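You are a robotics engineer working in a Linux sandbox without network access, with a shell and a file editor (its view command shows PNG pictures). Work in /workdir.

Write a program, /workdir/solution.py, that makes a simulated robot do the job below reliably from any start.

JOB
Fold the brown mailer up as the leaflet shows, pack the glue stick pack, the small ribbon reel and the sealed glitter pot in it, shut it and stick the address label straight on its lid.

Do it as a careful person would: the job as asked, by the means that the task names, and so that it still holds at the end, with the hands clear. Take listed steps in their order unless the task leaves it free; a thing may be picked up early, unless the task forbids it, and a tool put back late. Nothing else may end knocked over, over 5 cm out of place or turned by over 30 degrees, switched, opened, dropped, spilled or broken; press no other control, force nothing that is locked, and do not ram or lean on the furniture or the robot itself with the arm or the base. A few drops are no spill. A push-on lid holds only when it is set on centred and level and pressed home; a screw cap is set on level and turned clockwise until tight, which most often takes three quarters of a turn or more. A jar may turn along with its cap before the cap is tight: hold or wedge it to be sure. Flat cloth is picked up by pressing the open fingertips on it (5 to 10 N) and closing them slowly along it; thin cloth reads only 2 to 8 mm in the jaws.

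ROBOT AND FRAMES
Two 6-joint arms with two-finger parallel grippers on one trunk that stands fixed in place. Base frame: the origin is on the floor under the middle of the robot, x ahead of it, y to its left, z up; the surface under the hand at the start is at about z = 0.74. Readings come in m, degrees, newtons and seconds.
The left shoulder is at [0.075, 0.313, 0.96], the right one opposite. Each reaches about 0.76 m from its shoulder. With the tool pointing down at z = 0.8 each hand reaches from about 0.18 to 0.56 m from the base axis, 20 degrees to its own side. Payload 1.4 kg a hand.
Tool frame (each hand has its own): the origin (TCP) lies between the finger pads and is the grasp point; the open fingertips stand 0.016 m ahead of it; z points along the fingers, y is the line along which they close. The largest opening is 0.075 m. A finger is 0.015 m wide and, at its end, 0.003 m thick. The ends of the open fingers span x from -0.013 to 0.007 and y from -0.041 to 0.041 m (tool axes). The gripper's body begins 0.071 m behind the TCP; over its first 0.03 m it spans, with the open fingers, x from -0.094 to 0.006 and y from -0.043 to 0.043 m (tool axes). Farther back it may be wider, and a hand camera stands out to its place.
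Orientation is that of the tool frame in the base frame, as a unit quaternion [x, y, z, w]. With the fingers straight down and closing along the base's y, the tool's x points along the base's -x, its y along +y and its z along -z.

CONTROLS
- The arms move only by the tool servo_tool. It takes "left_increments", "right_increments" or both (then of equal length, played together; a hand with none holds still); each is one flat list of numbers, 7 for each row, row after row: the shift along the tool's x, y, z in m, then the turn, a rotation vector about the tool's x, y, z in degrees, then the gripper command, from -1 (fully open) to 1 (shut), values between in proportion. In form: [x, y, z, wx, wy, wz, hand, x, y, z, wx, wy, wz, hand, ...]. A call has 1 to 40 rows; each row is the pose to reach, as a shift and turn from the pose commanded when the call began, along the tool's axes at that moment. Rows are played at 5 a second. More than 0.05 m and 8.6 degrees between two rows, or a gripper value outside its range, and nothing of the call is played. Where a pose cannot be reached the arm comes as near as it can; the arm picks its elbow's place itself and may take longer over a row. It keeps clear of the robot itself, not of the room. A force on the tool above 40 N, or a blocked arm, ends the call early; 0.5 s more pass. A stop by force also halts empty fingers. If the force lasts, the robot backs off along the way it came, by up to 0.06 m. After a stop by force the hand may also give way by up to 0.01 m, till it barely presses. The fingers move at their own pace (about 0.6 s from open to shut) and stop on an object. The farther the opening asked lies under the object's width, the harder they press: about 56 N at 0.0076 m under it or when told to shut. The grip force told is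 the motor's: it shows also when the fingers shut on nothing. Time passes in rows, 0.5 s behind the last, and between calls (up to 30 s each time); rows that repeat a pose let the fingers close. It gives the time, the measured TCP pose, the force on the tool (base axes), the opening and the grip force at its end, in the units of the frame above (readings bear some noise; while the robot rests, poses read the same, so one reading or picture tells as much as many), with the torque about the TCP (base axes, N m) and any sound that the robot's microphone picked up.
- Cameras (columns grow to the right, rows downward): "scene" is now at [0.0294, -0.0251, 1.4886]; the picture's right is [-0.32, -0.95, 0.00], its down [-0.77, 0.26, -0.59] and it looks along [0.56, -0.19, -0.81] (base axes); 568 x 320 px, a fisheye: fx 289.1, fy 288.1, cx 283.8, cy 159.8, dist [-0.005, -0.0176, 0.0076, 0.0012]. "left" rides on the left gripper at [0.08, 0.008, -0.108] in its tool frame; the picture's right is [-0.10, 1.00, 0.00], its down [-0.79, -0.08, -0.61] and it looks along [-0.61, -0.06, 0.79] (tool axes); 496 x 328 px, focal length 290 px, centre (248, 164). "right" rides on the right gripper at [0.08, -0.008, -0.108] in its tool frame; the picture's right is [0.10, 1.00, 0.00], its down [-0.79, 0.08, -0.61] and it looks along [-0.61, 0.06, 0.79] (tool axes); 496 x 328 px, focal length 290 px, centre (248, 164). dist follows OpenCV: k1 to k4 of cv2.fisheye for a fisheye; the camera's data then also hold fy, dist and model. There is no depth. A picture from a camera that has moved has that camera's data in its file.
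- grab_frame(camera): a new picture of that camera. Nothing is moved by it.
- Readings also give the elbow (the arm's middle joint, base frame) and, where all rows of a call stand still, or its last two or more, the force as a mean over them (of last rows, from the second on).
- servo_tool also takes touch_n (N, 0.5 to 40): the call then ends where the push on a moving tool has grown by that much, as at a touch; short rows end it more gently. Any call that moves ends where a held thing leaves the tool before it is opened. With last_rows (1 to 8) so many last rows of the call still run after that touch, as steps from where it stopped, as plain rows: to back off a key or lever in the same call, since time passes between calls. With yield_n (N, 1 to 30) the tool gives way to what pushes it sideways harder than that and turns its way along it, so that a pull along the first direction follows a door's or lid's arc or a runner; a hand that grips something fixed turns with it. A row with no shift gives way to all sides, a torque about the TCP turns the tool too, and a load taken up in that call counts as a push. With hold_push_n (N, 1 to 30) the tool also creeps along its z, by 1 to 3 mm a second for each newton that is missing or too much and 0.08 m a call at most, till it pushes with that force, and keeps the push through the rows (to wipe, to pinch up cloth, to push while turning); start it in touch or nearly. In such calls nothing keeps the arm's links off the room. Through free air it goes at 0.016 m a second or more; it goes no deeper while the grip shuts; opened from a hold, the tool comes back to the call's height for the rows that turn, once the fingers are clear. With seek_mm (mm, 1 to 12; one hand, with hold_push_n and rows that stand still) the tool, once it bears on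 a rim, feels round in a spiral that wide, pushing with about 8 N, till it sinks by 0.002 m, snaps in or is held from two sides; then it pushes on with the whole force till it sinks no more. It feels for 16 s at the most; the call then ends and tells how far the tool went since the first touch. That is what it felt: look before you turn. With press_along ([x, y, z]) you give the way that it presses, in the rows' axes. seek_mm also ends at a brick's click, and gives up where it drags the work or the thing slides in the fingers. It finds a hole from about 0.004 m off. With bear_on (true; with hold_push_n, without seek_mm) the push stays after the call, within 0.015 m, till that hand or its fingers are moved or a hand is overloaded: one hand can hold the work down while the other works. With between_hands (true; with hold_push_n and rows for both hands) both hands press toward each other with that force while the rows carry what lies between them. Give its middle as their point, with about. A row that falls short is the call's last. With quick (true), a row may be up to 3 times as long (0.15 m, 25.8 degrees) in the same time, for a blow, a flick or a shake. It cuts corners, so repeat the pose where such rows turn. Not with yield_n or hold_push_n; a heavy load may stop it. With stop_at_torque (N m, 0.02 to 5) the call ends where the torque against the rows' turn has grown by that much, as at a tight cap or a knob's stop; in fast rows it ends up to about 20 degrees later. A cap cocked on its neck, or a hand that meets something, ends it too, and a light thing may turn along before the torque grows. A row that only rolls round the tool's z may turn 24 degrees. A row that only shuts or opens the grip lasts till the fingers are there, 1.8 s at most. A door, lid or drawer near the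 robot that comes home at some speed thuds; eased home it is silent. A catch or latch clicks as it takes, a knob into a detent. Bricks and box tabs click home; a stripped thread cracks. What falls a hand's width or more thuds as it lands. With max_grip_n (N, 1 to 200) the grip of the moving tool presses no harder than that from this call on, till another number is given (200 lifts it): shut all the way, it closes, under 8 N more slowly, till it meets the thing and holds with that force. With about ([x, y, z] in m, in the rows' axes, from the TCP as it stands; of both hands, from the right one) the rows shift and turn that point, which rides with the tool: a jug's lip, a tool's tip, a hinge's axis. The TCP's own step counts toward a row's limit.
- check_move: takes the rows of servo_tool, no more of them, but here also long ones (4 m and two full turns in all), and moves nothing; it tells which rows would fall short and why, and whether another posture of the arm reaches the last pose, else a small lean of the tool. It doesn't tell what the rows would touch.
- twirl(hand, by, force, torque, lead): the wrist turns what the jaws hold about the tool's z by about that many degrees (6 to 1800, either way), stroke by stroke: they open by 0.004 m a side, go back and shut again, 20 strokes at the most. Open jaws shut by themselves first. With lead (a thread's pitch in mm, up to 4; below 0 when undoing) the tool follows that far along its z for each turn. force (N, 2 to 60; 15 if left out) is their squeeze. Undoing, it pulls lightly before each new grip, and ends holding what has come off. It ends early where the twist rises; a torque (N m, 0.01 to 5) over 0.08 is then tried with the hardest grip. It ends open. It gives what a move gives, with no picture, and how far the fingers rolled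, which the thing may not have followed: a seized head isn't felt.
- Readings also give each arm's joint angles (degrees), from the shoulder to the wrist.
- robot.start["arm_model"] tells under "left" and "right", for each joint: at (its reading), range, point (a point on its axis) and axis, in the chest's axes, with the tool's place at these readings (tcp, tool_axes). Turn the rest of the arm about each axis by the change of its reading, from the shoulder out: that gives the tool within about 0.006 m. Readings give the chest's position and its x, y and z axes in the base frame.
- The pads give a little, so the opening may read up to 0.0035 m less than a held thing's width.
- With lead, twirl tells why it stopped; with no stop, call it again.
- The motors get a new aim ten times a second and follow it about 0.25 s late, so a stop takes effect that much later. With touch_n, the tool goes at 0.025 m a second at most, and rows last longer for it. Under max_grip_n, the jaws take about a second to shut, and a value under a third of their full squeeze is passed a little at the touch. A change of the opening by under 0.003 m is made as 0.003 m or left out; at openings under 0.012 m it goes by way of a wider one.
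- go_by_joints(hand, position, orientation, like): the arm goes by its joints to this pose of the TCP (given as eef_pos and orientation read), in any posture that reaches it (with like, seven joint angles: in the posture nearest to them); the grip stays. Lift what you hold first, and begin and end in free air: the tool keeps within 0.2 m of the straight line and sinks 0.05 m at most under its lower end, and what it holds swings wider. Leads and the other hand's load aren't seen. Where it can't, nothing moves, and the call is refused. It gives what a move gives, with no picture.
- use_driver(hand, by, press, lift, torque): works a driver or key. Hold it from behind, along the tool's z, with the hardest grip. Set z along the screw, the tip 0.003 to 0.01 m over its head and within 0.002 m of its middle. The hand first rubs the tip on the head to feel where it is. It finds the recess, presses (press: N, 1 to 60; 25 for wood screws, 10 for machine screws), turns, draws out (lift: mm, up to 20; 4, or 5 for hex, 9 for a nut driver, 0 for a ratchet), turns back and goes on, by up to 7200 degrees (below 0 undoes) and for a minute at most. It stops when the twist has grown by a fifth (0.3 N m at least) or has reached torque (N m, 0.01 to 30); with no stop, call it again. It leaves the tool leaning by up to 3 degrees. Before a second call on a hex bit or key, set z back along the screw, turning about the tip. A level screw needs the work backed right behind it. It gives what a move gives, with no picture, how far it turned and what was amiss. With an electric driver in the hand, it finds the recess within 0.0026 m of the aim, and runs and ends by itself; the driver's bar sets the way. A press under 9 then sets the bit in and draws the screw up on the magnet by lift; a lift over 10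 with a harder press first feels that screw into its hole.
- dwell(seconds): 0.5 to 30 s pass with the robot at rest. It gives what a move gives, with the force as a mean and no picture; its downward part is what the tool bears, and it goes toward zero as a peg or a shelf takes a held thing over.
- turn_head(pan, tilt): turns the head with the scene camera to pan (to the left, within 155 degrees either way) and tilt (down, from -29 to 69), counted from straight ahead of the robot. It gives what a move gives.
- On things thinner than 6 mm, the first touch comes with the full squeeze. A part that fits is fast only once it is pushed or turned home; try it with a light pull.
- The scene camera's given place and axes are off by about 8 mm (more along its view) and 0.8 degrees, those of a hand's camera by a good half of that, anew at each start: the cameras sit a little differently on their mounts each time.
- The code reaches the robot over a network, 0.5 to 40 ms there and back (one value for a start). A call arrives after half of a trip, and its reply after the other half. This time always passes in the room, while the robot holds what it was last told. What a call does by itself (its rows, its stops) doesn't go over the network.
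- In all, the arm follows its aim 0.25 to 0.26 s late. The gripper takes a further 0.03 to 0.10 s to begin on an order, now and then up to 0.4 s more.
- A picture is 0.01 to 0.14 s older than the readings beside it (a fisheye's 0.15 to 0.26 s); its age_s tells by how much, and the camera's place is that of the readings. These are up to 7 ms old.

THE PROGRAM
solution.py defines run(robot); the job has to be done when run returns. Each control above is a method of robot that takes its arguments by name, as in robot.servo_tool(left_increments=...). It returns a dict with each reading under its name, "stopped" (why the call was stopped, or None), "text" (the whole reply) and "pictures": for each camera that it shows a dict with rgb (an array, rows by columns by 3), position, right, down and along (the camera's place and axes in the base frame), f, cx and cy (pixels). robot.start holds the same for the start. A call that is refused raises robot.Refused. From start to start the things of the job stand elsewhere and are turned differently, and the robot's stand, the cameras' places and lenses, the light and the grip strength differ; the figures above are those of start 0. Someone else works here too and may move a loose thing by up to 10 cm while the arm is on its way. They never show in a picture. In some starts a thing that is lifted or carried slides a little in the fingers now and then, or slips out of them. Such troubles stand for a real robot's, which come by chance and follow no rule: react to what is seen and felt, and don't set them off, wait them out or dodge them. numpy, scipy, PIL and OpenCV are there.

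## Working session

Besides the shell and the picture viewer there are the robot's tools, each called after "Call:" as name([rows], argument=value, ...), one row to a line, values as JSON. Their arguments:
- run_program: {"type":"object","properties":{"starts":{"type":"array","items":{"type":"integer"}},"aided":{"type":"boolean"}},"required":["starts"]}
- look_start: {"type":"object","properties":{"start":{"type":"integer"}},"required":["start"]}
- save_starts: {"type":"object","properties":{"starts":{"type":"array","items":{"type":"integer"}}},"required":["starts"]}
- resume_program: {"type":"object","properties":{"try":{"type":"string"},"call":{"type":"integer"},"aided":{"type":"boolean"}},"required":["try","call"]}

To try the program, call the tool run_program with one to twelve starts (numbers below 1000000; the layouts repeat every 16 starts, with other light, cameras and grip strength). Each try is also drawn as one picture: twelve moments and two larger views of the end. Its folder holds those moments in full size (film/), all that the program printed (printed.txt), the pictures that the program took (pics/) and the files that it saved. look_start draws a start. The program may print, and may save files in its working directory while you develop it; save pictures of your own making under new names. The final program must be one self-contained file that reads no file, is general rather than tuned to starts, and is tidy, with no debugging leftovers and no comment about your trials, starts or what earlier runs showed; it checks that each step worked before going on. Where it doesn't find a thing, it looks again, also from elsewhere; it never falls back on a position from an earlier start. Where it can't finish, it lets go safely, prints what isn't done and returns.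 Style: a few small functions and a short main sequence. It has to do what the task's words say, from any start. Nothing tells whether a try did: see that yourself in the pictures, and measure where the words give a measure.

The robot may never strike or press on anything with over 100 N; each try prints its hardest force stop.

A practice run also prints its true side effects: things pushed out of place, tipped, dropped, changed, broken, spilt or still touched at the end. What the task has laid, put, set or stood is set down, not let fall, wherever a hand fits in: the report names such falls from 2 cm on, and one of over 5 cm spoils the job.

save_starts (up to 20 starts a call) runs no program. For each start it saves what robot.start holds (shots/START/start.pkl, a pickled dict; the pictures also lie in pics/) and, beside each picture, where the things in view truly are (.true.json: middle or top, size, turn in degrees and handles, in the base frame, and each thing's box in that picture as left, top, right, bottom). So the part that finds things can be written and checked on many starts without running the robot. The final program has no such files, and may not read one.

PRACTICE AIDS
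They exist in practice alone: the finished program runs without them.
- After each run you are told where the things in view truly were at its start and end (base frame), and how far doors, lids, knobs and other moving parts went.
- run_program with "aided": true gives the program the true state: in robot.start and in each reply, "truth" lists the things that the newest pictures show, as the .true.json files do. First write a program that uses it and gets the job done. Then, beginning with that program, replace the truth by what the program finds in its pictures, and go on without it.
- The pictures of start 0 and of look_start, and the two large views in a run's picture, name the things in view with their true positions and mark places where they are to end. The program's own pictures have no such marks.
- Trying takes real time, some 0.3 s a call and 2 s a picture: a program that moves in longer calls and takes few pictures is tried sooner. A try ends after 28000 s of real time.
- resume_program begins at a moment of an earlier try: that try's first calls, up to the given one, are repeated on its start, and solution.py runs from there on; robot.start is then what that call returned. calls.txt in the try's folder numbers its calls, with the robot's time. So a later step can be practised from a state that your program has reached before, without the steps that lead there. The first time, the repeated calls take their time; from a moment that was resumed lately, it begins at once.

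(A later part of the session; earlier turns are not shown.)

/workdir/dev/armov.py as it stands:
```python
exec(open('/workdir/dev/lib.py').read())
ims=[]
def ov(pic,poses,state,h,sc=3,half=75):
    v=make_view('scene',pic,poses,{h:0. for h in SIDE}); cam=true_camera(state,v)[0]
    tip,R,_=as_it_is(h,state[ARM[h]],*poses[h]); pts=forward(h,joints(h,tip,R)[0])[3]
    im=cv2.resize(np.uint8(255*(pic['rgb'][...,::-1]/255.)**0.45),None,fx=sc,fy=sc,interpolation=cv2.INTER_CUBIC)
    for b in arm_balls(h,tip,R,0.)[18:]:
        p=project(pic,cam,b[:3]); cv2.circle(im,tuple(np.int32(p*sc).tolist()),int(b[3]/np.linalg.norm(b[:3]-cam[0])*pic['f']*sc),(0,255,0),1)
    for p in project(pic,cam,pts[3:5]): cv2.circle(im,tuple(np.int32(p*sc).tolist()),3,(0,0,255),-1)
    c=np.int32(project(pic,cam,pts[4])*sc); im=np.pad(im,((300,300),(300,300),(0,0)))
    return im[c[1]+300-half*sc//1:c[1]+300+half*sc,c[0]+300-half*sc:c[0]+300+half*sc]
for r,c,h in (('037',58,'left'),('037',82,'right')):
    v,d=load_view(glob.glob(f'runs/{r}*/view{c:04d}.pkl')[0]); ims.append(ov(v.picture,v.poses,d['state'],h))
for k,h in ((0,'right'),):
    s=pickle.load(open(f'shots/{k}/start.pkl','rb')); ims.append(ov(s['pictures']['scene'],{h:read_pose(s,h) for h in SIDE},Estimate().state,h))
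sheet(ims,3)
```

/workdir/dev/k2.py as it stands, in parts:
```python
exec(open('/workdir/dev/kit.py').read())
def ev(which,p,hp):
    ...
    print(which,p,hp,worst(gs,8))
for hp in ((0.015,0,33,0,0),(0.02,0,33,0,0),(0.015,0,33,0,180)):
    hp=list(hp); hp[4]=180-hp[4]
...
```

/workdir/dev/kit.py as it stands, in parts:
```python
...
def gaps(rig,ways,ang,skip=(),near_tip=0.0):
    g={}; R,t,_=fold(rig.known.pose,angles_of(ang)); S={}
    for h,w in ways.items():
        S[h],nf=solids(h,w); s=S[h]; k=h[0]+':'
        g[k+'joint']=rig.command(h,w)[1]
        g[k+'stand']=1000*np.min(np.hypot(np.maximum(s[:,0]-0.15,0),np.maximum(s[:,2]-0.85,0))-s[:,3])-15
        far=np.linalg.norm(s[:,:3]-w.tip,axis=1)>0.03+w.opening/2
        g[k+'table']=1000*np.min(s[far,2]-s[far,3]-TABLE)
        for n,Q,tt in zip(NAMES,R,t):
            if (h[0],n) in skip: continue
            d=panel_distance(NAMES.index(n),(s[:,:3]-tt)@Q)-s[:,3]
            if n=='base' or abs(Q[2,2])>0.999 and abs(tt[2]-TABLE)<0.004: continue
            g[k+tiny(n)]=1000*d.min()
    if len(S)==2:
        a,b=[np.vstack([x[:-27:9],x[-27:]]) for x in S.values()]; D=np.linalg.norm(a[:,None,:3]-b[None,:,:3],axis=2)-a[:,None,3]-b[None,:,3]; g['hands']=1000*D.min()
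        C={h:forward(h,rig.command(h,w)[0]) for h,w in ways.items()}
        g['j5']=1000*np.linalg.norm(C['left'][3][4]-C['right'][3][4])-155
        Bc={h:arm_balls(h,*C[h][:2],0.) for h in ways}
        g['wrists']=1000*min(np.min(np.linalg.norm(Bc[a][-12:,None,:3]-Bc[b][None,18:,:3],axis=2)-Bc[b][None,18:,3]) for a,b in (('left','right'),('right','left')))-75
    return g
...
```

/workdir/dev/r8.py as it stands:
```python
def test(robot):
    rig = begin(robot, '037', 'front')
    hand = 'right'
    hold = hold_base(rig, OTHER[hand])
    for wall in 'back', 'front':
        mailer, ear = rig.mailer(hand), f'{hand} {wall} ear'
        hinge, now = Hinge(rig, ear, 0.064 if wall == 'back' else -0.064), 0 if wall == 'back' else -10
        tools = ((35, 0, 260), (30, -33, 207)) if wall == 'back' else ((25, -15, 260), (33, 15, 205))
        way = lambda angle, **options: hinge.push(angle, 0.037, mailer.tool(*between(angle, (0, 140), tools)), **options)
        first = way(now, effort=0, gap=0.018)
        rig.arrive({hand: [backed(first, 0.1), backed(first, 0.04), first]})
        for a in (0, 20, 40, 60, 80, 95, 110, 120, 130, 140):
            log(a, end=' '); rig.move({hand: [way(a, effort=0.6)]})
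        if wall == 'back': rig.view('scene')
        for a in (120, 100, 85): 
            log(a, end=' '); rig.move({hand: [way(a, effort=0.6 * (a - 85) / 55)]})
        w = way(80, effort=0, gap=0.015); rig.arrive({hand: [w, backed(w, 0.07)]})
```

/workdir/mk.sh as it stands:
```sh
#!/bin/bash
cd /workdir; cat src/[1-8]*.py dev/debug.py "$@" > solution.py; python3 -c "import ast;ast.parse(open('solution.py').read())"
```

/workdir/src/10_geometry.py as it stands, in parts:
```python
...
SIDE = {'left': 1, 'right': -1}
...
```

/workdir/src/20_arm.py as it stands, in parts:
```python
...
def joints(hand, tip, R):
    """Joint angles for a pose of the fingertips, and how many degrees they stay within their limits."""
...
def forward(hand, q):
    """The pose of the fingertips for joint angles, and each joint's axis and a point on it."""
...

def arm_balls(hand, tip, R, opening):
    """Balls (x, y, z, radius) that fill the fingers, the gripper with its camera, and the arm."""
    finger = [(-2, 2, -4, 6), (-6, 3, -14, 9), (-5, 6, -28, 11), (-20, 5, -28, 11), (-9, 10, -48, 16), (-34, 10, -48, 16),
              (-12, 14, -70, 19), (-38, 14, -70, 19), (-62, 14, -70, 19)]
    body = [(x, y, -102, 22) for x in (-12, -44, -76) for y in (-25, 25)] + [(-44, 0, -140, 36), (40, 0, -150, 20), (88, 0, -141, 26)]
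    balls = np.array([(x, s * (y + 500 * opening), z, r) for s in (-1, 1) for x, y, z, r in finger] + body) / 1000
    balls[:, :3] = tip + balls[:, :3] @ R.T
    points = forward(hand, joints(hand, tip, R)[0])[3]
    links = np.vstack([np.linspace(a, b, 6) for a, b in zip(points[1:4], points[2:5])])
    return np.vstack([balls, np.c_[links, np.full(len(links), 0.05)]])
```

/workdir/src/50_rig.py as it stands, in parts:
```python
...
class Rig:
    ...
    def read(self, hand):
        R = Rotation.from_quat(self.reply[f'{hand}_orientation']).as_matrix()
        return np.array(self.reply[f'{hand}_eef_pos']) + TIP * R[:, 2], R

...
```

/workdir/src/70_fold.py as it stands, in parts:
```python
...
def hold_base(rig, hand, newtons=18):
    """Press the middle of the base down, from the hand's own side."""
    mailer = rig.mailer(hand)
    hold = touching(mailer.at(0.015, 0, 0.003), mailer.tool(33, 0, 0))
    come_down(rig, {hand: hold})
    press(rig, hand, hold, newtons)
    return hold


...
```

View /workdir/v/a.png

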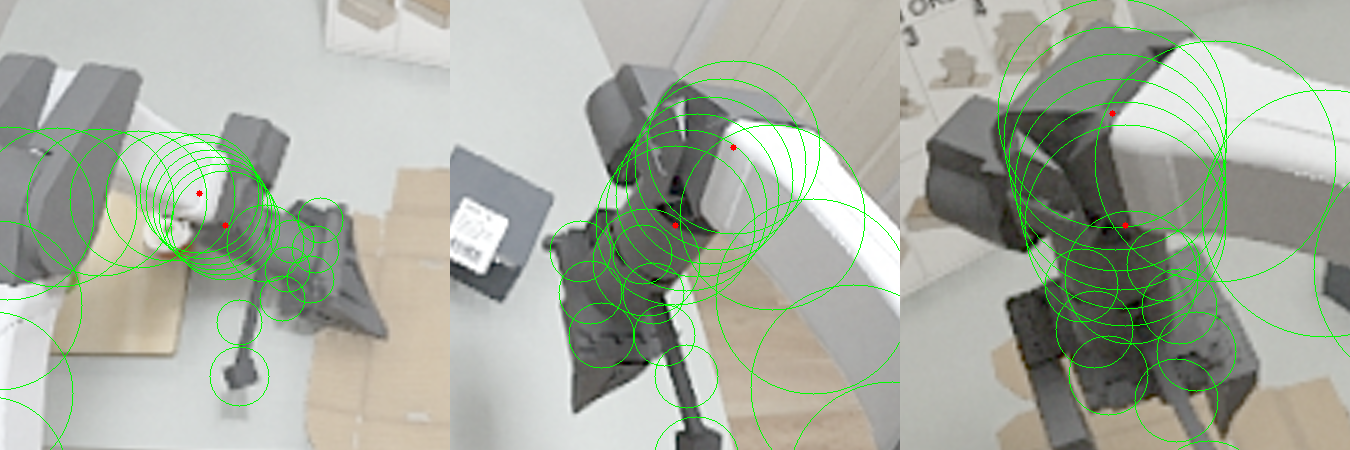

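```bash
cd /workdir && python3 - <<'EOF'
s=open('src/20_arm.py').read()
s=s.replace("""    points = forward(hand, joints(hand, tip, R)[0])[3]
    links = np.vstack([np.linspace(a, b, 6) for a, b in zip(points[1:4], points[2:5])])
    return np.vstack([balls, np.c_[links, np.full(len(links), 0.05)]])
""","""    axes, points = forward(hand, joints(hand, tip, R)[0])[2:]
    motor = [(*(points[4] + SIDE[hand] * out * axes[4]), 0.036) for out in (0.045, 0.072)]
    links = np.vstack([np.linspace(a, b, 6) for a, b in zip(points[1:4], points[2:5])])
    return np.vstack([balls, motor, np.c_[links, np.full(len(links), 0.05)]])
""").replace("\n\n\n\ndef arm_balls","\n\n\ndef arm_balls")
open('src/20_arm.py','w').write(s)
s=open('dev/kit.py').read().replace("x[:-27:9],x[-27:]","x[:-29:9],x[-29:]"); open('dev/kit.py','w').write(s)
s=open('dev/k2.py').read()
s=s[:s.index('for hp in')]+"""for hp in ((0.015,0,33,0,0),(0.015,-0.005,33,-10,0),(0.015,-0.005,38,-8,0),(0.02,0,35,-14,-10)):
    ev('back',(35,0,260,30,-33,207),hp); ev('front',(25,-15,260,33,15,205),hp); ev('front',(25,-5,250,30,8,205),hp)
"""
open('dev/k2.py','w').write(s)
EOF
python3 dev/armov.py; python3 dev/k2.py
```

```text
back (35, 0, 260, 30, -33, 207) (0.015, 0, 33, 0, 0) H:flap=-31 H:lid=4 self=6 H:wing=10 env=12 P:wing=13 P:back=13 P:joint=17
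front (25, -15, 260, 33, 15, 205) (0.015, 0, 33, 0, 0) H:flap=-31 P:stand=-7 H:lid=4 self=8 H:wing=10 P:backE=11 P:wing=11 P:front=13
front (25, -5, 250, 30, 8, 205) (0.015, 0, 33, 0, 0) H:flap=-31 H:lid=4 self=7 P:wing=7 P:front=9 H:wing=10 P:backE=14 P:joint=16
back (35, 0, 260, 30, -33, 207) (0.015, -0.005, 33, -10, 0) self=6 hands=6 H:flap=7 env=12 P:wing=13 P:back=13 wrists=13 H:front=15
front (25, -15, 260, 33, 15, 205) (0.015, -0.005, 33, -10, 0) P:stand=-7 H:flap=7 self=8 P:backE=11 P:wing=11 P:front=13 H:front=15 P:table=15
front (25, -5, 250, 30, 8, 205) (0.015, -0.005, 33, -10, 0) self=7 H:flap=7 P:wing=7 P:front=9 P:backE=14 H:front=15 P:joint=16 env=18
back (35, 0, 260, 30, -33, 207) (0.015, -0.005, 38, -8, 0) H:flap=-2 self=6 env=12 P:wing=13 P:back=13 H:lid=16 H:front=16 P:joint=17
front (25, -15, 260, 33, 15, 205) (0.015, -0.005, 38, -8, 0) P:stand=-7 H:flap=-2 self=8 P:backE=11 P:wing=11 P:front=13 P:table=15 env=16
front (25, -5, 250, 30, 8, 205) (0.015, -0.005, 38, -8, 0) H:flap=-2 self=7 P:wing=7 P:front=9 P:backE=14 H:lid=16 P:joint=16 H:front=16
back (35, 0, 260, 30, -33, 207) (0.02, 0, 35, -14, -10) H:flap=6 self=6 env=12 P:wing=13 P:back=13 H:front=16 P:joint=17 P:frontE=17
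front (25, -15, 260, 33, 15, 205) (0.02, 0, 35, -14, -10) P:stand=-7 H:flap=6 self=8 P:backE=11 P:wing=11 P:front=13 P:table=15 H:front=16
front (25, -5, 250, 30, 8, 205) (0.02, 0, 35, -14, -10) H:flap=6 self=7 P:wing=7 P:front=9 P:backE=14 H:front=16 P:joint=16 env=18
```

```bash
cd /workdir && sed -i 's/touching(mailer.at(0.015, 0, 0.003), mailer.tool(33, 0, 0))/touching(mailer.at(0.02, 0, 0.003), mailer.tool(35, -15, -10))/' src/70_fold.py && sed -i 's/((25, -15, 260), (33, 15, 205))/((25, -7, 250), (32, 12, 205))/' dev/r8.py && ./mk.sh dev/r8.py
```

```text
(no output)
```

Call:
resume_program(try="037_start9", call=82, aided=true)

```text
start 9: the program ran to its end; ended at 239 s after 33 calls; force stops 0; side effects: order box is still touched; picture: runs/040_start9/film.png
truly, at the start (base frame, m): brown mailer middle [0.428, 0.02, 0.741], turned -122.0 degrees; glue stick pack middle [0.567, 0.437, 0.757], turned -169.0 degrees; brown mailer inside top [0.431, 0.018, 0.743], turned -122.0 degrees; small ribbon reel middle [0.495, 0.286, 0.764], turned 36.0 degrees; sealed glitter pot middle [0.448, 0.405, 0.765], turned 146.0 degrees; address label middle [0.488, -0.289, 0.815], turned -122.0 degrees; label feeder middle [0.527, -0.314, 0.777], turned -122.0 degrees; brown mailer right inner wall middle [0.336, -0.128, 0.741], turned to -0.0 degrees (shut 90.0, open 0.0); brown mailer right wall top middle [0.351, -0.103, 0.741], turned to -0.0 degrees (shut 90.0, open 0.0); order parts board middle [0.49, 0.346, 0.746], turned -90.0 degrees; brown mailer right back ear middle [0.436, -0.112, 0.741], turned to 0.0 degrees (shut 90.0, open 0.0); brown mailer right outer wall middle [0.367, -0.078, 0.741], turned to -0.0 degrees (shut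 90.0, open 0.0); brown mailer right lid wing middle [0.509, -0.144, 0.741], turned to 0.0 degrees (shut 90.0, open 0.0); brown mailer right front ear middle [0.306, -0.031, 0.741], turned to -0.0 degrees (shut 90.0, open 0.0)
truly, at the end (base frame, m): brown mailer middle [0.402, -0.017, 0.741], turned -89.0 degrees; brown mailer inside top [0.406, -0.017, 0.743], turned -89.0 degrees; small ribbon reel middle [0.495, 0.286, 0.764], turned 36.0 degrees; sealed glitter pot middle [0.448, 0.405, 0.765], turned 146.0 degrees; brown mailer front wall middle [0.346, -0.017, 0.767], turned to 80.6 degrees (shut 90.0, open 0.0); brown mailer back wall middle [0.462, -0.016, 0.767], turned to 70.2 degrees (shut 90.0, open 0.0); brown mailer right wall top middle [0.403, -0.161, 0.742], turned to -0.1 degrees (shut 90.0, open 0.0); brown mailer right inner wall middle [0.404, -0.19, 0.742], turned to 0.1 degrees (shut 90.0, open 0.0); brown mailer left outer wall middle [0.4, 0.098, 0.742], turned to 0.1 degrees (shut 90.0, open 0.0); brown mailer right front ear middle [0.368, -0.108, 0.77], turned to 73.4 degrees (shut 90.0, open 0.0); brown mailer right outer wall middle [0.403, -0.132, 0.742], turned to 0.1 degrees (shut 90.0, open 0.0); brown mailer right back ear middle [0.442, -0.107, 0.772], turned to 74.2 degrees (shut 90.0, open 0.0); brown mailer left front ear middle [0.341, 0.09, 0.766], turned to -10.0 degrees (shut 90.0, open 0.0); brown mailer left back ear middle [0.461, 0.091, 0.765], turned to -1.1 degrees (shut 90.0, open 0.0); brown mailer right lid wing middle [0.488, -0.112, 0.839], turned to 0.3 degrees (shut 90.0, open 0.0); brown mailer lid middle [0.487, -0.016, 0.839], turned to 1.1 degrees (shut 90.0, open 0.0)
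truly, parts that move: brown mailer right inner wall turns from 90 (shut) to 0 (open) degrees: -0 at the start, -0 to 0.1 on the way, 0.1 at the end; brown mailer right wall top turns from 90 (shut) to 0 (open) degrees: -0 at the start, -0.1 to -0 on the way, -0.1 at the end; brown mailer right back ear turns from 90 (shut) to 0 (open) degrees: 0 at the start, -1.2 to 147.9 on the way, 74.2 at the end; brown mailer right outer wall turns from 90 (shut) to 0 (open) degrees: -0 at the start, -0 to 0.2 on the way, 0.1 at the end; brown mailer right lid wing turns from 90 (shut) to 0 (open) degrees: 0 at the start, 0 to 0.3 on the way, 0.3 at the end; brown mailer right front ear turns from 90 (shut) to 0 (open) degrees: -0 at the start, -10 to 145.6 on the way, 73.4 at the end; brown mailer left inner wall turns from 90 (shut) to 0 (open) degrees: -0 at the start, -0 to -0 on the way, -0 at the end; brown mailer left front ear turns from 90 (shut) to 0 (open) degrees: -10 at the start, -10 to -10 on the way, -10 at the end
```

```bash
cd /workdir && cat $(ls -d runs/* | tail -1)/log.txt | cut -c1-250 | sed 's/LfrontE=-10//'
```

```text
83 arrive: l(-13 3 19) e(3 0 1) F(0 0 0) w0 | (401 -16 741) -89 t0 back=81 front=86 
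84 press: l(-20 0 1) e(-4 -3 -5) F(-3 -4 21) w0 | (401 -16 741) -89 t0 back=81 front=86 
85 arrive: r(119 73 10) e(-3 -5 0) F(-1 -4 1) w0 | (401 -16 741) -89 t0 back=81 front=86 
0 86 test: r(122 61 11) e(-0 0 -3) F(-0 -2 1) w0 | (401 -16 741) -89 t0 back=81 front=86  RbackE=3
20 87 test: r(119 59 11) e(-4 12 -3) F(-1 6 -1) w0 | (401 -16 741) -89 t0 back=82 front=86  RbackE=8
40 88 test: r(111 47 15) e(-7 12 -1) F(1 1 1) w0 | (401 -16 741) -89 t0 back=89 front=86  RbackE=22
60 89 test: r(109 38 19) e(-0 11 2) F(0 4 -2) w0 | (401 -16 741) -89 t0 back=89 front=86 RbackE=43 RfrontE=-10
80 90 test: r(96 26 19) e(-1 6 0) F(2 3 -1) w0 | (401 -16 741) -89 t0 back=89 front=86 RbackE=78 RfrontE=-10
95 91 test: r(86 24 19) e(-2 4 1) F(1 3 -1) w0 | (401 -17 741) -89 t0 back=85 front=86 RbackE=98 RfrontE=-10
110 92 test: r(77 25 20) e(-2 4 2) F(1 2 -1) w0 | (401 -17 741) -89 t0 back=81 front=86 RbackE=115 RfrontE=-10
120 93 test: r(69 27 21) e(-4 4 3) F(0 -1 -0) w0 | (401 -17 741) -89 t0 back=76 front=86  RbackE=128 RfrontE=-10
130 94 test: r(64 32 22) e(-3 6 5) F(1 -2 2) w0 | (401 -17 741) -89 t0 back=74 front=86  RbackE=138 RfrontE=-10
140 95 test: r(60 36 19) e(-2 7 3) F(0 -2 1) w0 | (401 -17 741) -89 t0 back=70 front=86  RbackE=148 RfrontE=-10
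120 97 test: r(71 28 20) e(-2 5 2) F(-1 -0 -1) w0 | (401 -17 741) -89 t0 back=70 front=86  RbackE=127 RfrontE=-10
100 98 test: r(84 22 19) e(-1 2 1) F(0 -1 0) w0 | (401 -17 741) -89 t0 back=70 front=86  RbackE=104 RfrontE=-10
85 99 test: r(96 23 19) e(1 3 0) F(-1 -2 1) w0 | (401 -17 741) -89 t0 back=70 front=86  RbackE=86 RfrontE=-10
100 arrive: r(147 7 73) e(-1 3 -2) F(-1 -0 0) w0 | (401 -17 741) -89 t0 back=70 front=86  RbackE=74 RfrontE=-10
101 arrive: r(116 -90 12) e(-1 -2 2) F(2 -0 2) w0 | (402 -17 741) -89 t0 back=70 front=86  RfrontE=-10
0 102 test: r(122 -66 13) e(1 -2 1) F(-0 -3 -0) w0 | (402 -17 741) -89 t0 back=70 front=87  RbackE=74 RfrontE=13
20 103 test: r(121 -54 15) e(2 -2 -0) F(0 -3 0) w0 | (402 -17 741) -89 t0 back=70 front=89  RbackE=74 RfrontE=22
40 104 test: r(114 -43 17) e(2 -3 0) F(2 -2 -2) w0 | (402 -17 741) -89 t0 back=70 front=89  RbackE=74 RfrontE=36
60 105 test: r(108 -24 16) e(1 -2 1) F(1 -3 1) w0 | (402 -17 741) -89 t0 back=70 front=89  RbackE=74 RfrontE=58
80 106 test: r(97 -19 15) e(-1 -4 1) F(0 -1 0) w0 | (402 -17 741) -89 t0 back=70 front=89  RbackE=74 RfrontE=80
95 107 test: r(87 -17 16) e(-1 -2 2) F(-1 2 -1) w0 | (402 -17 741) -89 t0 back=70 front=88  RbackE=74 RfrontE=96
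110 108 test: r(78 -19 17) e(-1 -2 3) F(1 -1 1) w0 | (402 -17 741) -89 t0 back=70 front=83  RbackE=74 RfrontE=110
120 109 test: r(70 -20 16) e(-1 -2 2) F(2 -2 1) w0 | (402 -17 741) -89 t0 back=70 front=82  RbackE=74 RfrontE=121
130 110 test: r(63 -22 17) e(-1 -3 3) F(1 -3 2) w0 | (402 -17 741) -89 t0 back=70 front=81  RbackE=74 RfrontE=131
140 111 test: r(59 -31 14) e(-1 -8 0) F(1 -1 -0) w0 | (402 -17 741) -89 t0 back=70 front=81  RbackE=74 RfrontE=146
120 112 test: r(69 -18 14) e(-2 -0 0) F(-0 3 -1) w0 | (402 -17 741) -89 t0 back=70 front=81  RbackE=74 RfrontE=122
100 113 test: r(85 -14 13) e(0 1 -1) F(0 2 -1) w0 | (402 -17 741) -89 t0 back=70 front=81  RbackE=74 RfrontE=101
85 114 test: r(96 -15 13) e(1 -0 -1) F(-1 3 -0) w0 | (402 -17 741) -89 t0 back=70 front=81  RbackE=74 RfrontE=86
115 arrive: r(151 -13 75) e(5 1 -1) F(0 -0 -1) w0 | (402 -17 741) -89 t0 back=70 front=81  RbackE=74 RfrontE=73
```

```bash
cd /workdir && ls && wc -l src/*.py dev/*.py
```

```text
dev
mk.sh
pics
runs
shots
solution.py
src
start0
v
    85 src/10_geometry.py
    69 src/20_arm.py
    97 src/30_mailer.py
   222 src/40_vision.py
   215 src/50_rig.py
   137 src/60_shift.py
   159 src/70_fold.py
    16 dev/armov.py
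    33 dev/base0.py
    38 dev/box.py
    14 dev/cal1.py
    32 dev/cal2.py
    17 dev/cal3.py
    20 dev/cal4.py
    10 dev/cam.py
    59 dev/core.py
    68 dev/debug.py
    12 dev/e1.py
    32 dev/e10.py
    31 dev/e11.py
    37 dev/e12.py
    32 dev/e13.py
    52 dev/e14.py
    27 dev/e15.py
    33 dev/e16.py
    38 dev/e17.py
    42 dev/e18.py
    25 dev/e19.py
    28 dev/e2.py
    22 dev/e20.py
    25 dev/e3.py
    26 dev/e4.py
    27 dev/e5.py
    21 dev/e6.py
    31 dev/e7.py
    37 dev/e8.py
    40 dev/e9.py
    16 dev/edges.py
    82 dev/exp.py
    46 dev/fit_arms.py
    18 dev/fit_arms2.py
    15 dev/fit_arms3.py
     9 dev/fit_trunk.py
    19 dev/fric.py
    29 dev/hand.py
    12 dev/k1.py
    19 dev/k2.py
    82 dev/kit.py
    15 dev/lay.py
    24 dev/lib.py
    17 dev/mont.py
    10 dev/ov.py
    18 dev/p1.py
    42 dev/plan.py
    25 dev/plot.py
    25 dev/prim.py
    18 dev/prim2.py
     9 dev/r1.py
    22 dev/r2.py
     7 dev/r3.py
    18 dev/r4.py
    19 dev/r5.py
     8 dev/r6.py
    16 dev/r7.py
    17 dev/r8.py
    12 dev/rect.py
    17 dev/t1.py
    21 dev/t2.py
    24 dev/t3.py
    21 dev/t4.py
    18 dev/t5.py
    45 dev/vis0.py
  2724 total
```

```bash
cd /workdir && cat src/10_geometry.py src/20_arm.py src/30_mailer.py
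```

```text
"""Fold the mailer, pack the three items, shut it and stick the address label on its lid.

Lengths are in metres and angles in degrees. The mailer's own axes are u (to its right), v (from the
front wall to the lid) and w (up). Its pose, its crease angles and the errors of both arms and of all
cameras are estimated together by fitting a model of the blank to the edges seen in the pictures.
"""
from collections import namedtuple

import cv2
import numpy as np
from scipy.ndimage import map_coordinates, uniform_filter1d
from scipy.spatial.transform import Rotation

TABLE = 0.74
SIDE = {'left': 1, 'right': -1}
OTHER = {'left': 'right', 'right': 'left'}
X, Y, Z = np.eye(3)
DOWN = np.diag([-1., 1, -1])


class Trouble(Exception):
    """A step did not go as planned."""


# ---------------------------------------------------------------- geometry

def sind(a):
    return np.sin(np.radians(a))


def cosd(a):
    return np.cos(np.radians(a))


def wrap(a):
    return (a + 180) % 360 - 180


def unit(v):
    return v / (np.linalg.norm(v, axis=-1, keepdims=True) + 1e-12)


def spin(vector):
    return cv2.Rodrigues(np.radians(np.asarray(vector, float)))[0]


def spin_between(A, B):
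    return Rotation.from_matrix(A.T @ B).as_rotvec(degrees=True)


def frame(z, x):
    z = unit(z)
    x = unit(x - z * (z @ x))
    return np.column_stack([x, np.cross(z, x), z])


def shifts(axes):
    """Twists (velocity of the origin, rate of turn) of unit shifts along these axes."""
    return np.hstack([axes, 0 * axes])


def turns(axes, points):
    """Twists of turns by one degree about these axes through these points."""
    return np.radians(np.hstack([np.cross(points, axes), axes]))


def camera_of(picture):
    return np.array(picture['position']), np.column_stack([picture['right'], picture['down'], picture['along']])


def project(picture, camera, points):
    """Pixels of points in the base frame."""
    d = (points - camera[0]) @ camera[1]
    centre = [picture['cx'], picture['cy']]
    if picture.get('model') != 'fisheye':
        return d[..., :2] / np.maximum(d[..., 2:], 1e-3) * picture['f'] + centre
    r = np.hypot(d[..., :1], d[..., 1:2]) + 1e-9
    a = np.arctan2(r, d[..., 2:])
    a = a * (1 + sum(k * a ** (2 * i + 2) for i, k in enumerate(picture['dist'])))
    return d[..., :2] * a / r * [picture['f'], picture['fy']] + centre


def sample(image, pixels):
    return map_coordinates(image, [pixels[..., 1], pixels[..., 0]], order=1, cval=np.nan)


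# ---------------------------------------------------------------- the arms

LIMITS = np.array([[-148, 173], [-88, 118], [2, 175], [-88, 88], [2, 178], [-118, 118]], float)
STIFFNESS = np.array([80, 80, 80, 11, 11, 11.])  # N m per radian
TIP = 0.016                                      # the fingertips stand this far ahead of the TCP


def shoulder(hand):
    return np.array([0.06, 0.3 * SIDE[hand], 0.96])


def joints(hand, tip, R):
    """Joint angles for a pose of the fingertips, and how many degrees they stay within their limits."""
    s = SIDE[hand]
    wrist = tip - R @ [0.044, 0, 0.1663 + TIP] - shoulder(hand)
    swing = np.degrees(np.arctan2(wrist[1], wrist[0]))
    pitch, yaw, roll = Rotation.from_matrix(spin(-swing * Z) @ R @ DOWN).as_euler('YXZ', degrees=True)
    r, h = np.hypot(*wrist[:2]) - 0.02 + 0.074 * sind(pitch), wrist[2] + 0.074 * cosd(pitch)
    a, b, d = 0.264, 0.2522, np.hypot(r, h)
    bend, rise = np.degrees(np.arccos(np.clip([(d * d - a * a - b * b) / (2 * a * b), (d * d + a * a - b * b) / (2 * a * d)], -1, 1)))
    upper, elbow = np.degrees(np.arctan2(r, h)) - rise, bend + 13.76
    q = np.array([-s * swing, upper, elbow, 180 + pitch - upper - elbow, 90 + s * yaw, s * roll])
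    return q, min(*(q - LIMITS[:, 0]), *(LIMITS[:, 1] - q), 1000 * (a + b - d) - 2)


def forward(hand, q):
    """The pose of the fingertips for joint angles, and each joint's axis and a point on it."""
    s = SIDE[hand]
    links = [(shoulder(hand), -s * Z, 0), ([0.02, 0, 0], Y, 0), ([0, 0, 0.264], Y, 90),
             ([0.245, 0, 0.06], Y, 90), ([0, 0, -0.074], s * X, 90), ([0, 0, 0], s * Z, 0)]
    p, R, axes, points = np.zeros(3), np.eye(3), [], []
    for (offset, axis, zero), angle in zip(links, q):
        p = p + R @ offset
        axes.append(R @ axis)
        points.append(p)
        R = R @ spin(axis * (angle - zero))
    return p + R @ [-0.044, 0, -0.1663 - TIP], R @ DOWN, np.array(axes), np.array(points)


def as_it_is(hand, errors, tip, R):
    """The true pose for a pose that is read, and the twists of the errors: shift, tilt, joint offsets."""
    tilt, base = spin([*errors[3:5], 0]), shoulder(hand)
    tip, R, axes, points = forward(hand, joints(hand, tip, R)[0] + errors[5:11])
    moved = (np.vstack([tip, base, base, points]) - base) @ tilt.T + base + errors[:3]
    return moved[0], tilt @ R, np.vstack([shifts(np.eye(3)), turns(np.vstack([X, Y, axes @ tilt.T]), moved[1:])])


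def command_for(hand, errors, tip, R, force):
    """The joint angles to command for the soft arm to be at a true pose and exert a force there."""
    tilt, base = spin([*errors[3:5], 0]), shoulder(hand)
    tip = tilt.T @ (tip - errors[:3] - base) + base
    q, margin = joints(hand, tip, tilt.T @ R)
    axes, points = forward(hand, q)[2:]
    q = q - errors[5:11] + np.degrees(np.cross(axes, tip - points) @ force / STIFFNESS)
    return q, min(margin + 5, *(q - LIMITS[:, 0]), *(LIMITS[:, 1] - q), q[2] - 16)


def arm_balls(hand, tip, R, opening):
    """Balls (x, y, z, radius) that fill the fingers, the gripper with its camera, and the arm."""
    finger = [(-2, 2, -4, 6), (-6, 3, -14, 9), (-5, 6, -28, 11), (-20, 5, -28, 11), (-9, 10, -48, 16), (-34, 10, -48, 16),
              (-12, 14, -70, 19), (-38, 14, -70, 19), (-62, 14, -70, 19)]
    body = [(x, y, -102, 22) for x in (-12, -44, -76) for y in (-25, 25)] + [(-44, 0, -140, 36), (40, 0, -150, 20), (88, 0, -141, 26)]
    balls = np.array([(x, s * (y + 500 * opening), z, r) for s in (-1, 1) for x, y, z, r in finger] + body) / 1000
    balls[:, :3] = tip + balls[:, :3] @ R.T
    axes, points = forward(hand, joints(hand, tip, R)[0])[2:]
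    motor = [(*(points[4] + SIDE[hand] * out * axes[4]), 0.036) for out in (0.045, 0.072)]
    links = np.vstack([np.linspace(a, b, 6) for a, b in zip(points[1:4], points[2:5])])
    return np.vstack([balls, motor, np.c_[links, np.full(len(links), 0.05)]])

# ---------------------------------------------------------------- the mailer

Panel = namedtuple('Panel', 'parent crease way outline')
HALF_CARD = 0.0015


def mailer_panels():
    """Each panel's parent, a point of its crease, the way it points and its outline, all as it lies flat."""
    middle = {
        'base': (None, 0, 0, [(88.5, -51.5), (88.5, 51.5)]),
        'front': ('base', -51.5, -1, [(0, -94), (8.5, -98.5), (11, -104.5), (85, -104.5), (85, -51.5)]),
        'back': ('base', 51.5, 1, [(85, 51.5), (85, 104.5)]),
        'lid': ('back', 104.5, 1, [(77, 104.5), (77, 204)]),
        'flap': ('lid', 204, 1, [(73, 204), (73, 233), (70, 241), (64, 248), (54, 252)])}
    ear = [(85, 53), (131, 53), (131, 86.5), (106, 101), (85, 101.5)]
    sides = {
        'front ear': ('front', 85, [(u, -v) for u, v in ear[::-1]]),
        'back ear': ('back', 85, ear),
        'outer': ('base', 88.5, [(88.5, -52), (141.5, -52), (141.5, 52), (88.5, 52)]),
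        'top': ('outer', 141.5, [(141.5, -48.3), (148, -48.3), (148, 48.3), (141.5, 48.3)]),
        'inner': ('top', 148, [(148, -48.3), (197, -45.7), (197, 45.7), (148, 48.3)]),
        'wing': ('lid', 77, [(77, 106.5), (88, 109), (100, 118), (112, 133), (121.5, 150), (121.5, 181), (77, 201)])}
    panels = {name: (parent, (0, v), (0, way), half + [(-a, b) for a, b in half[::-1] if a])
              for name, (parent, v, way, half) in middle.items()}
    for hand, s in SIDE.items():
        for name, (parent, u, outline) in sides.items():
            panels[f'{hand} {name}'] = (f'{hand} {parent}' if parent in sides else parent, (-s * u, 0), (-s, 0),
                                        [(-s * a, b) for a, b in outline[::-s]])
    return {name: Panel(parent, np.r_[crease, 1.5] / 1000, np.r_[way, 0.], np.array([(u, v, 1.5) for u, v in outline]) / 1000)
            for name, (parent, crease, way, outline) in panels.items()}


PANELS = mailer_panels()
NAMES = list(PANELS)
CREASES = NAMES[1:]


def carries(crease, name):
    return name is not None and (name == crease or carries(crease, PANELS[name].parent))


def panel_map():
    """Which panel covers each square millimetre of the flat blank; -1 for none."""
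    cells = np.full((600, 600), -1, np.int16)
    for k, panel in enumerate(PANELS.values()):
        cv2.fillPoly(cells, [np.int32(np.round(panel.outline[:, :2] * 1000 + 300))], k)
    return cells


def panel_at(flat):
    cell = np.int32(np.clip(np.round(flat[..., :2] * 1000 + 300), 0, 599))
    return PANEL_MAP[cell[..., 1], cell[..., 0]]


def rim_points(spacing=0.007):
    """Points along all panel outlines: the panel, the place, the outward direction and whether the card is cut there."""
    found = []
    for k, panel in enumerate(PANELS.values()):
        for a, b in zip(panel.outline, np.roll(panel.outline, -1, 0)):
            count = int(np.linalg.norm(b - a) / spacing) + 1
            for t in (np.arange(count) + 0.5) / count:
                point, out = a + t * (b - a), np.cross(unit(b - a), Z)
                beyond = panel_at(point + 0.002 * out)
                found.append((k, point, out, beyond < 0 or NAMES[beyond] != panel.parent and PANELS[NAMES[beyond]].parent != NAMES[k]))
    return [np.array(column) for column in zip(*found)]


PANEL_MAP = panel_map()
RIM_PANEL, RIM_POINT, RIM_OUT, RIM_CUT = rim_points()
RIM_CARRIED = np.array([[carries(crease, name) for crease in CREASES] for name in NAMES])[RIM_PANEL]


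def fold(pose, angles):
    """Each panel's turn and shift from flat to base coordinates, and the twists of x, y, yaw and all creases."""
    placed = {'base': (spin(pose[2] * Z), np.array([*pose[:2], TABLE]))}
    axes, points = [Z], [placed['base'][1]]
    for name, angle in zip(CREASES, angles):
        panel = PANELS[name]
        R, t = placed[panel.parent]
        axis = np.array([panel.way[1], -panel.way[0], 0])
        bent = R @ spin(axis * angle)
        axes.append(R @ axis)
        points.append(t + R @ panel.crease)
        placed[name] = bent, points[-1] - bent @ panel.crease
    R, t = map(np.array, zip(*placed.values()))
    return R, t, np.vstack([shifts(np.array([X, Y])), turns(np.array(axes), np.array(points))])


def first_hit(R, t, eye, points):
    """The panel that the ray from the eye through each point meets first; -1 for none."""
    start = np.einsum('kji,kj->ki', R, eye - t)[:, None]
    rays = (points - eye) @ R
    reach = (HALF_CARD * (1 + np.sign(start[..., 2] - HALF_CARD)) - start[..., 2]) / (rays[..., 2] + 1e-12)
    met = (panel_at(start + reach[..., None] * rays) == np.arange(len(R))[:, None]) & (reach > 0)
    return np.where(met.any(0), np.where(met, reach, np.inf).argmin(0), -1)
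```

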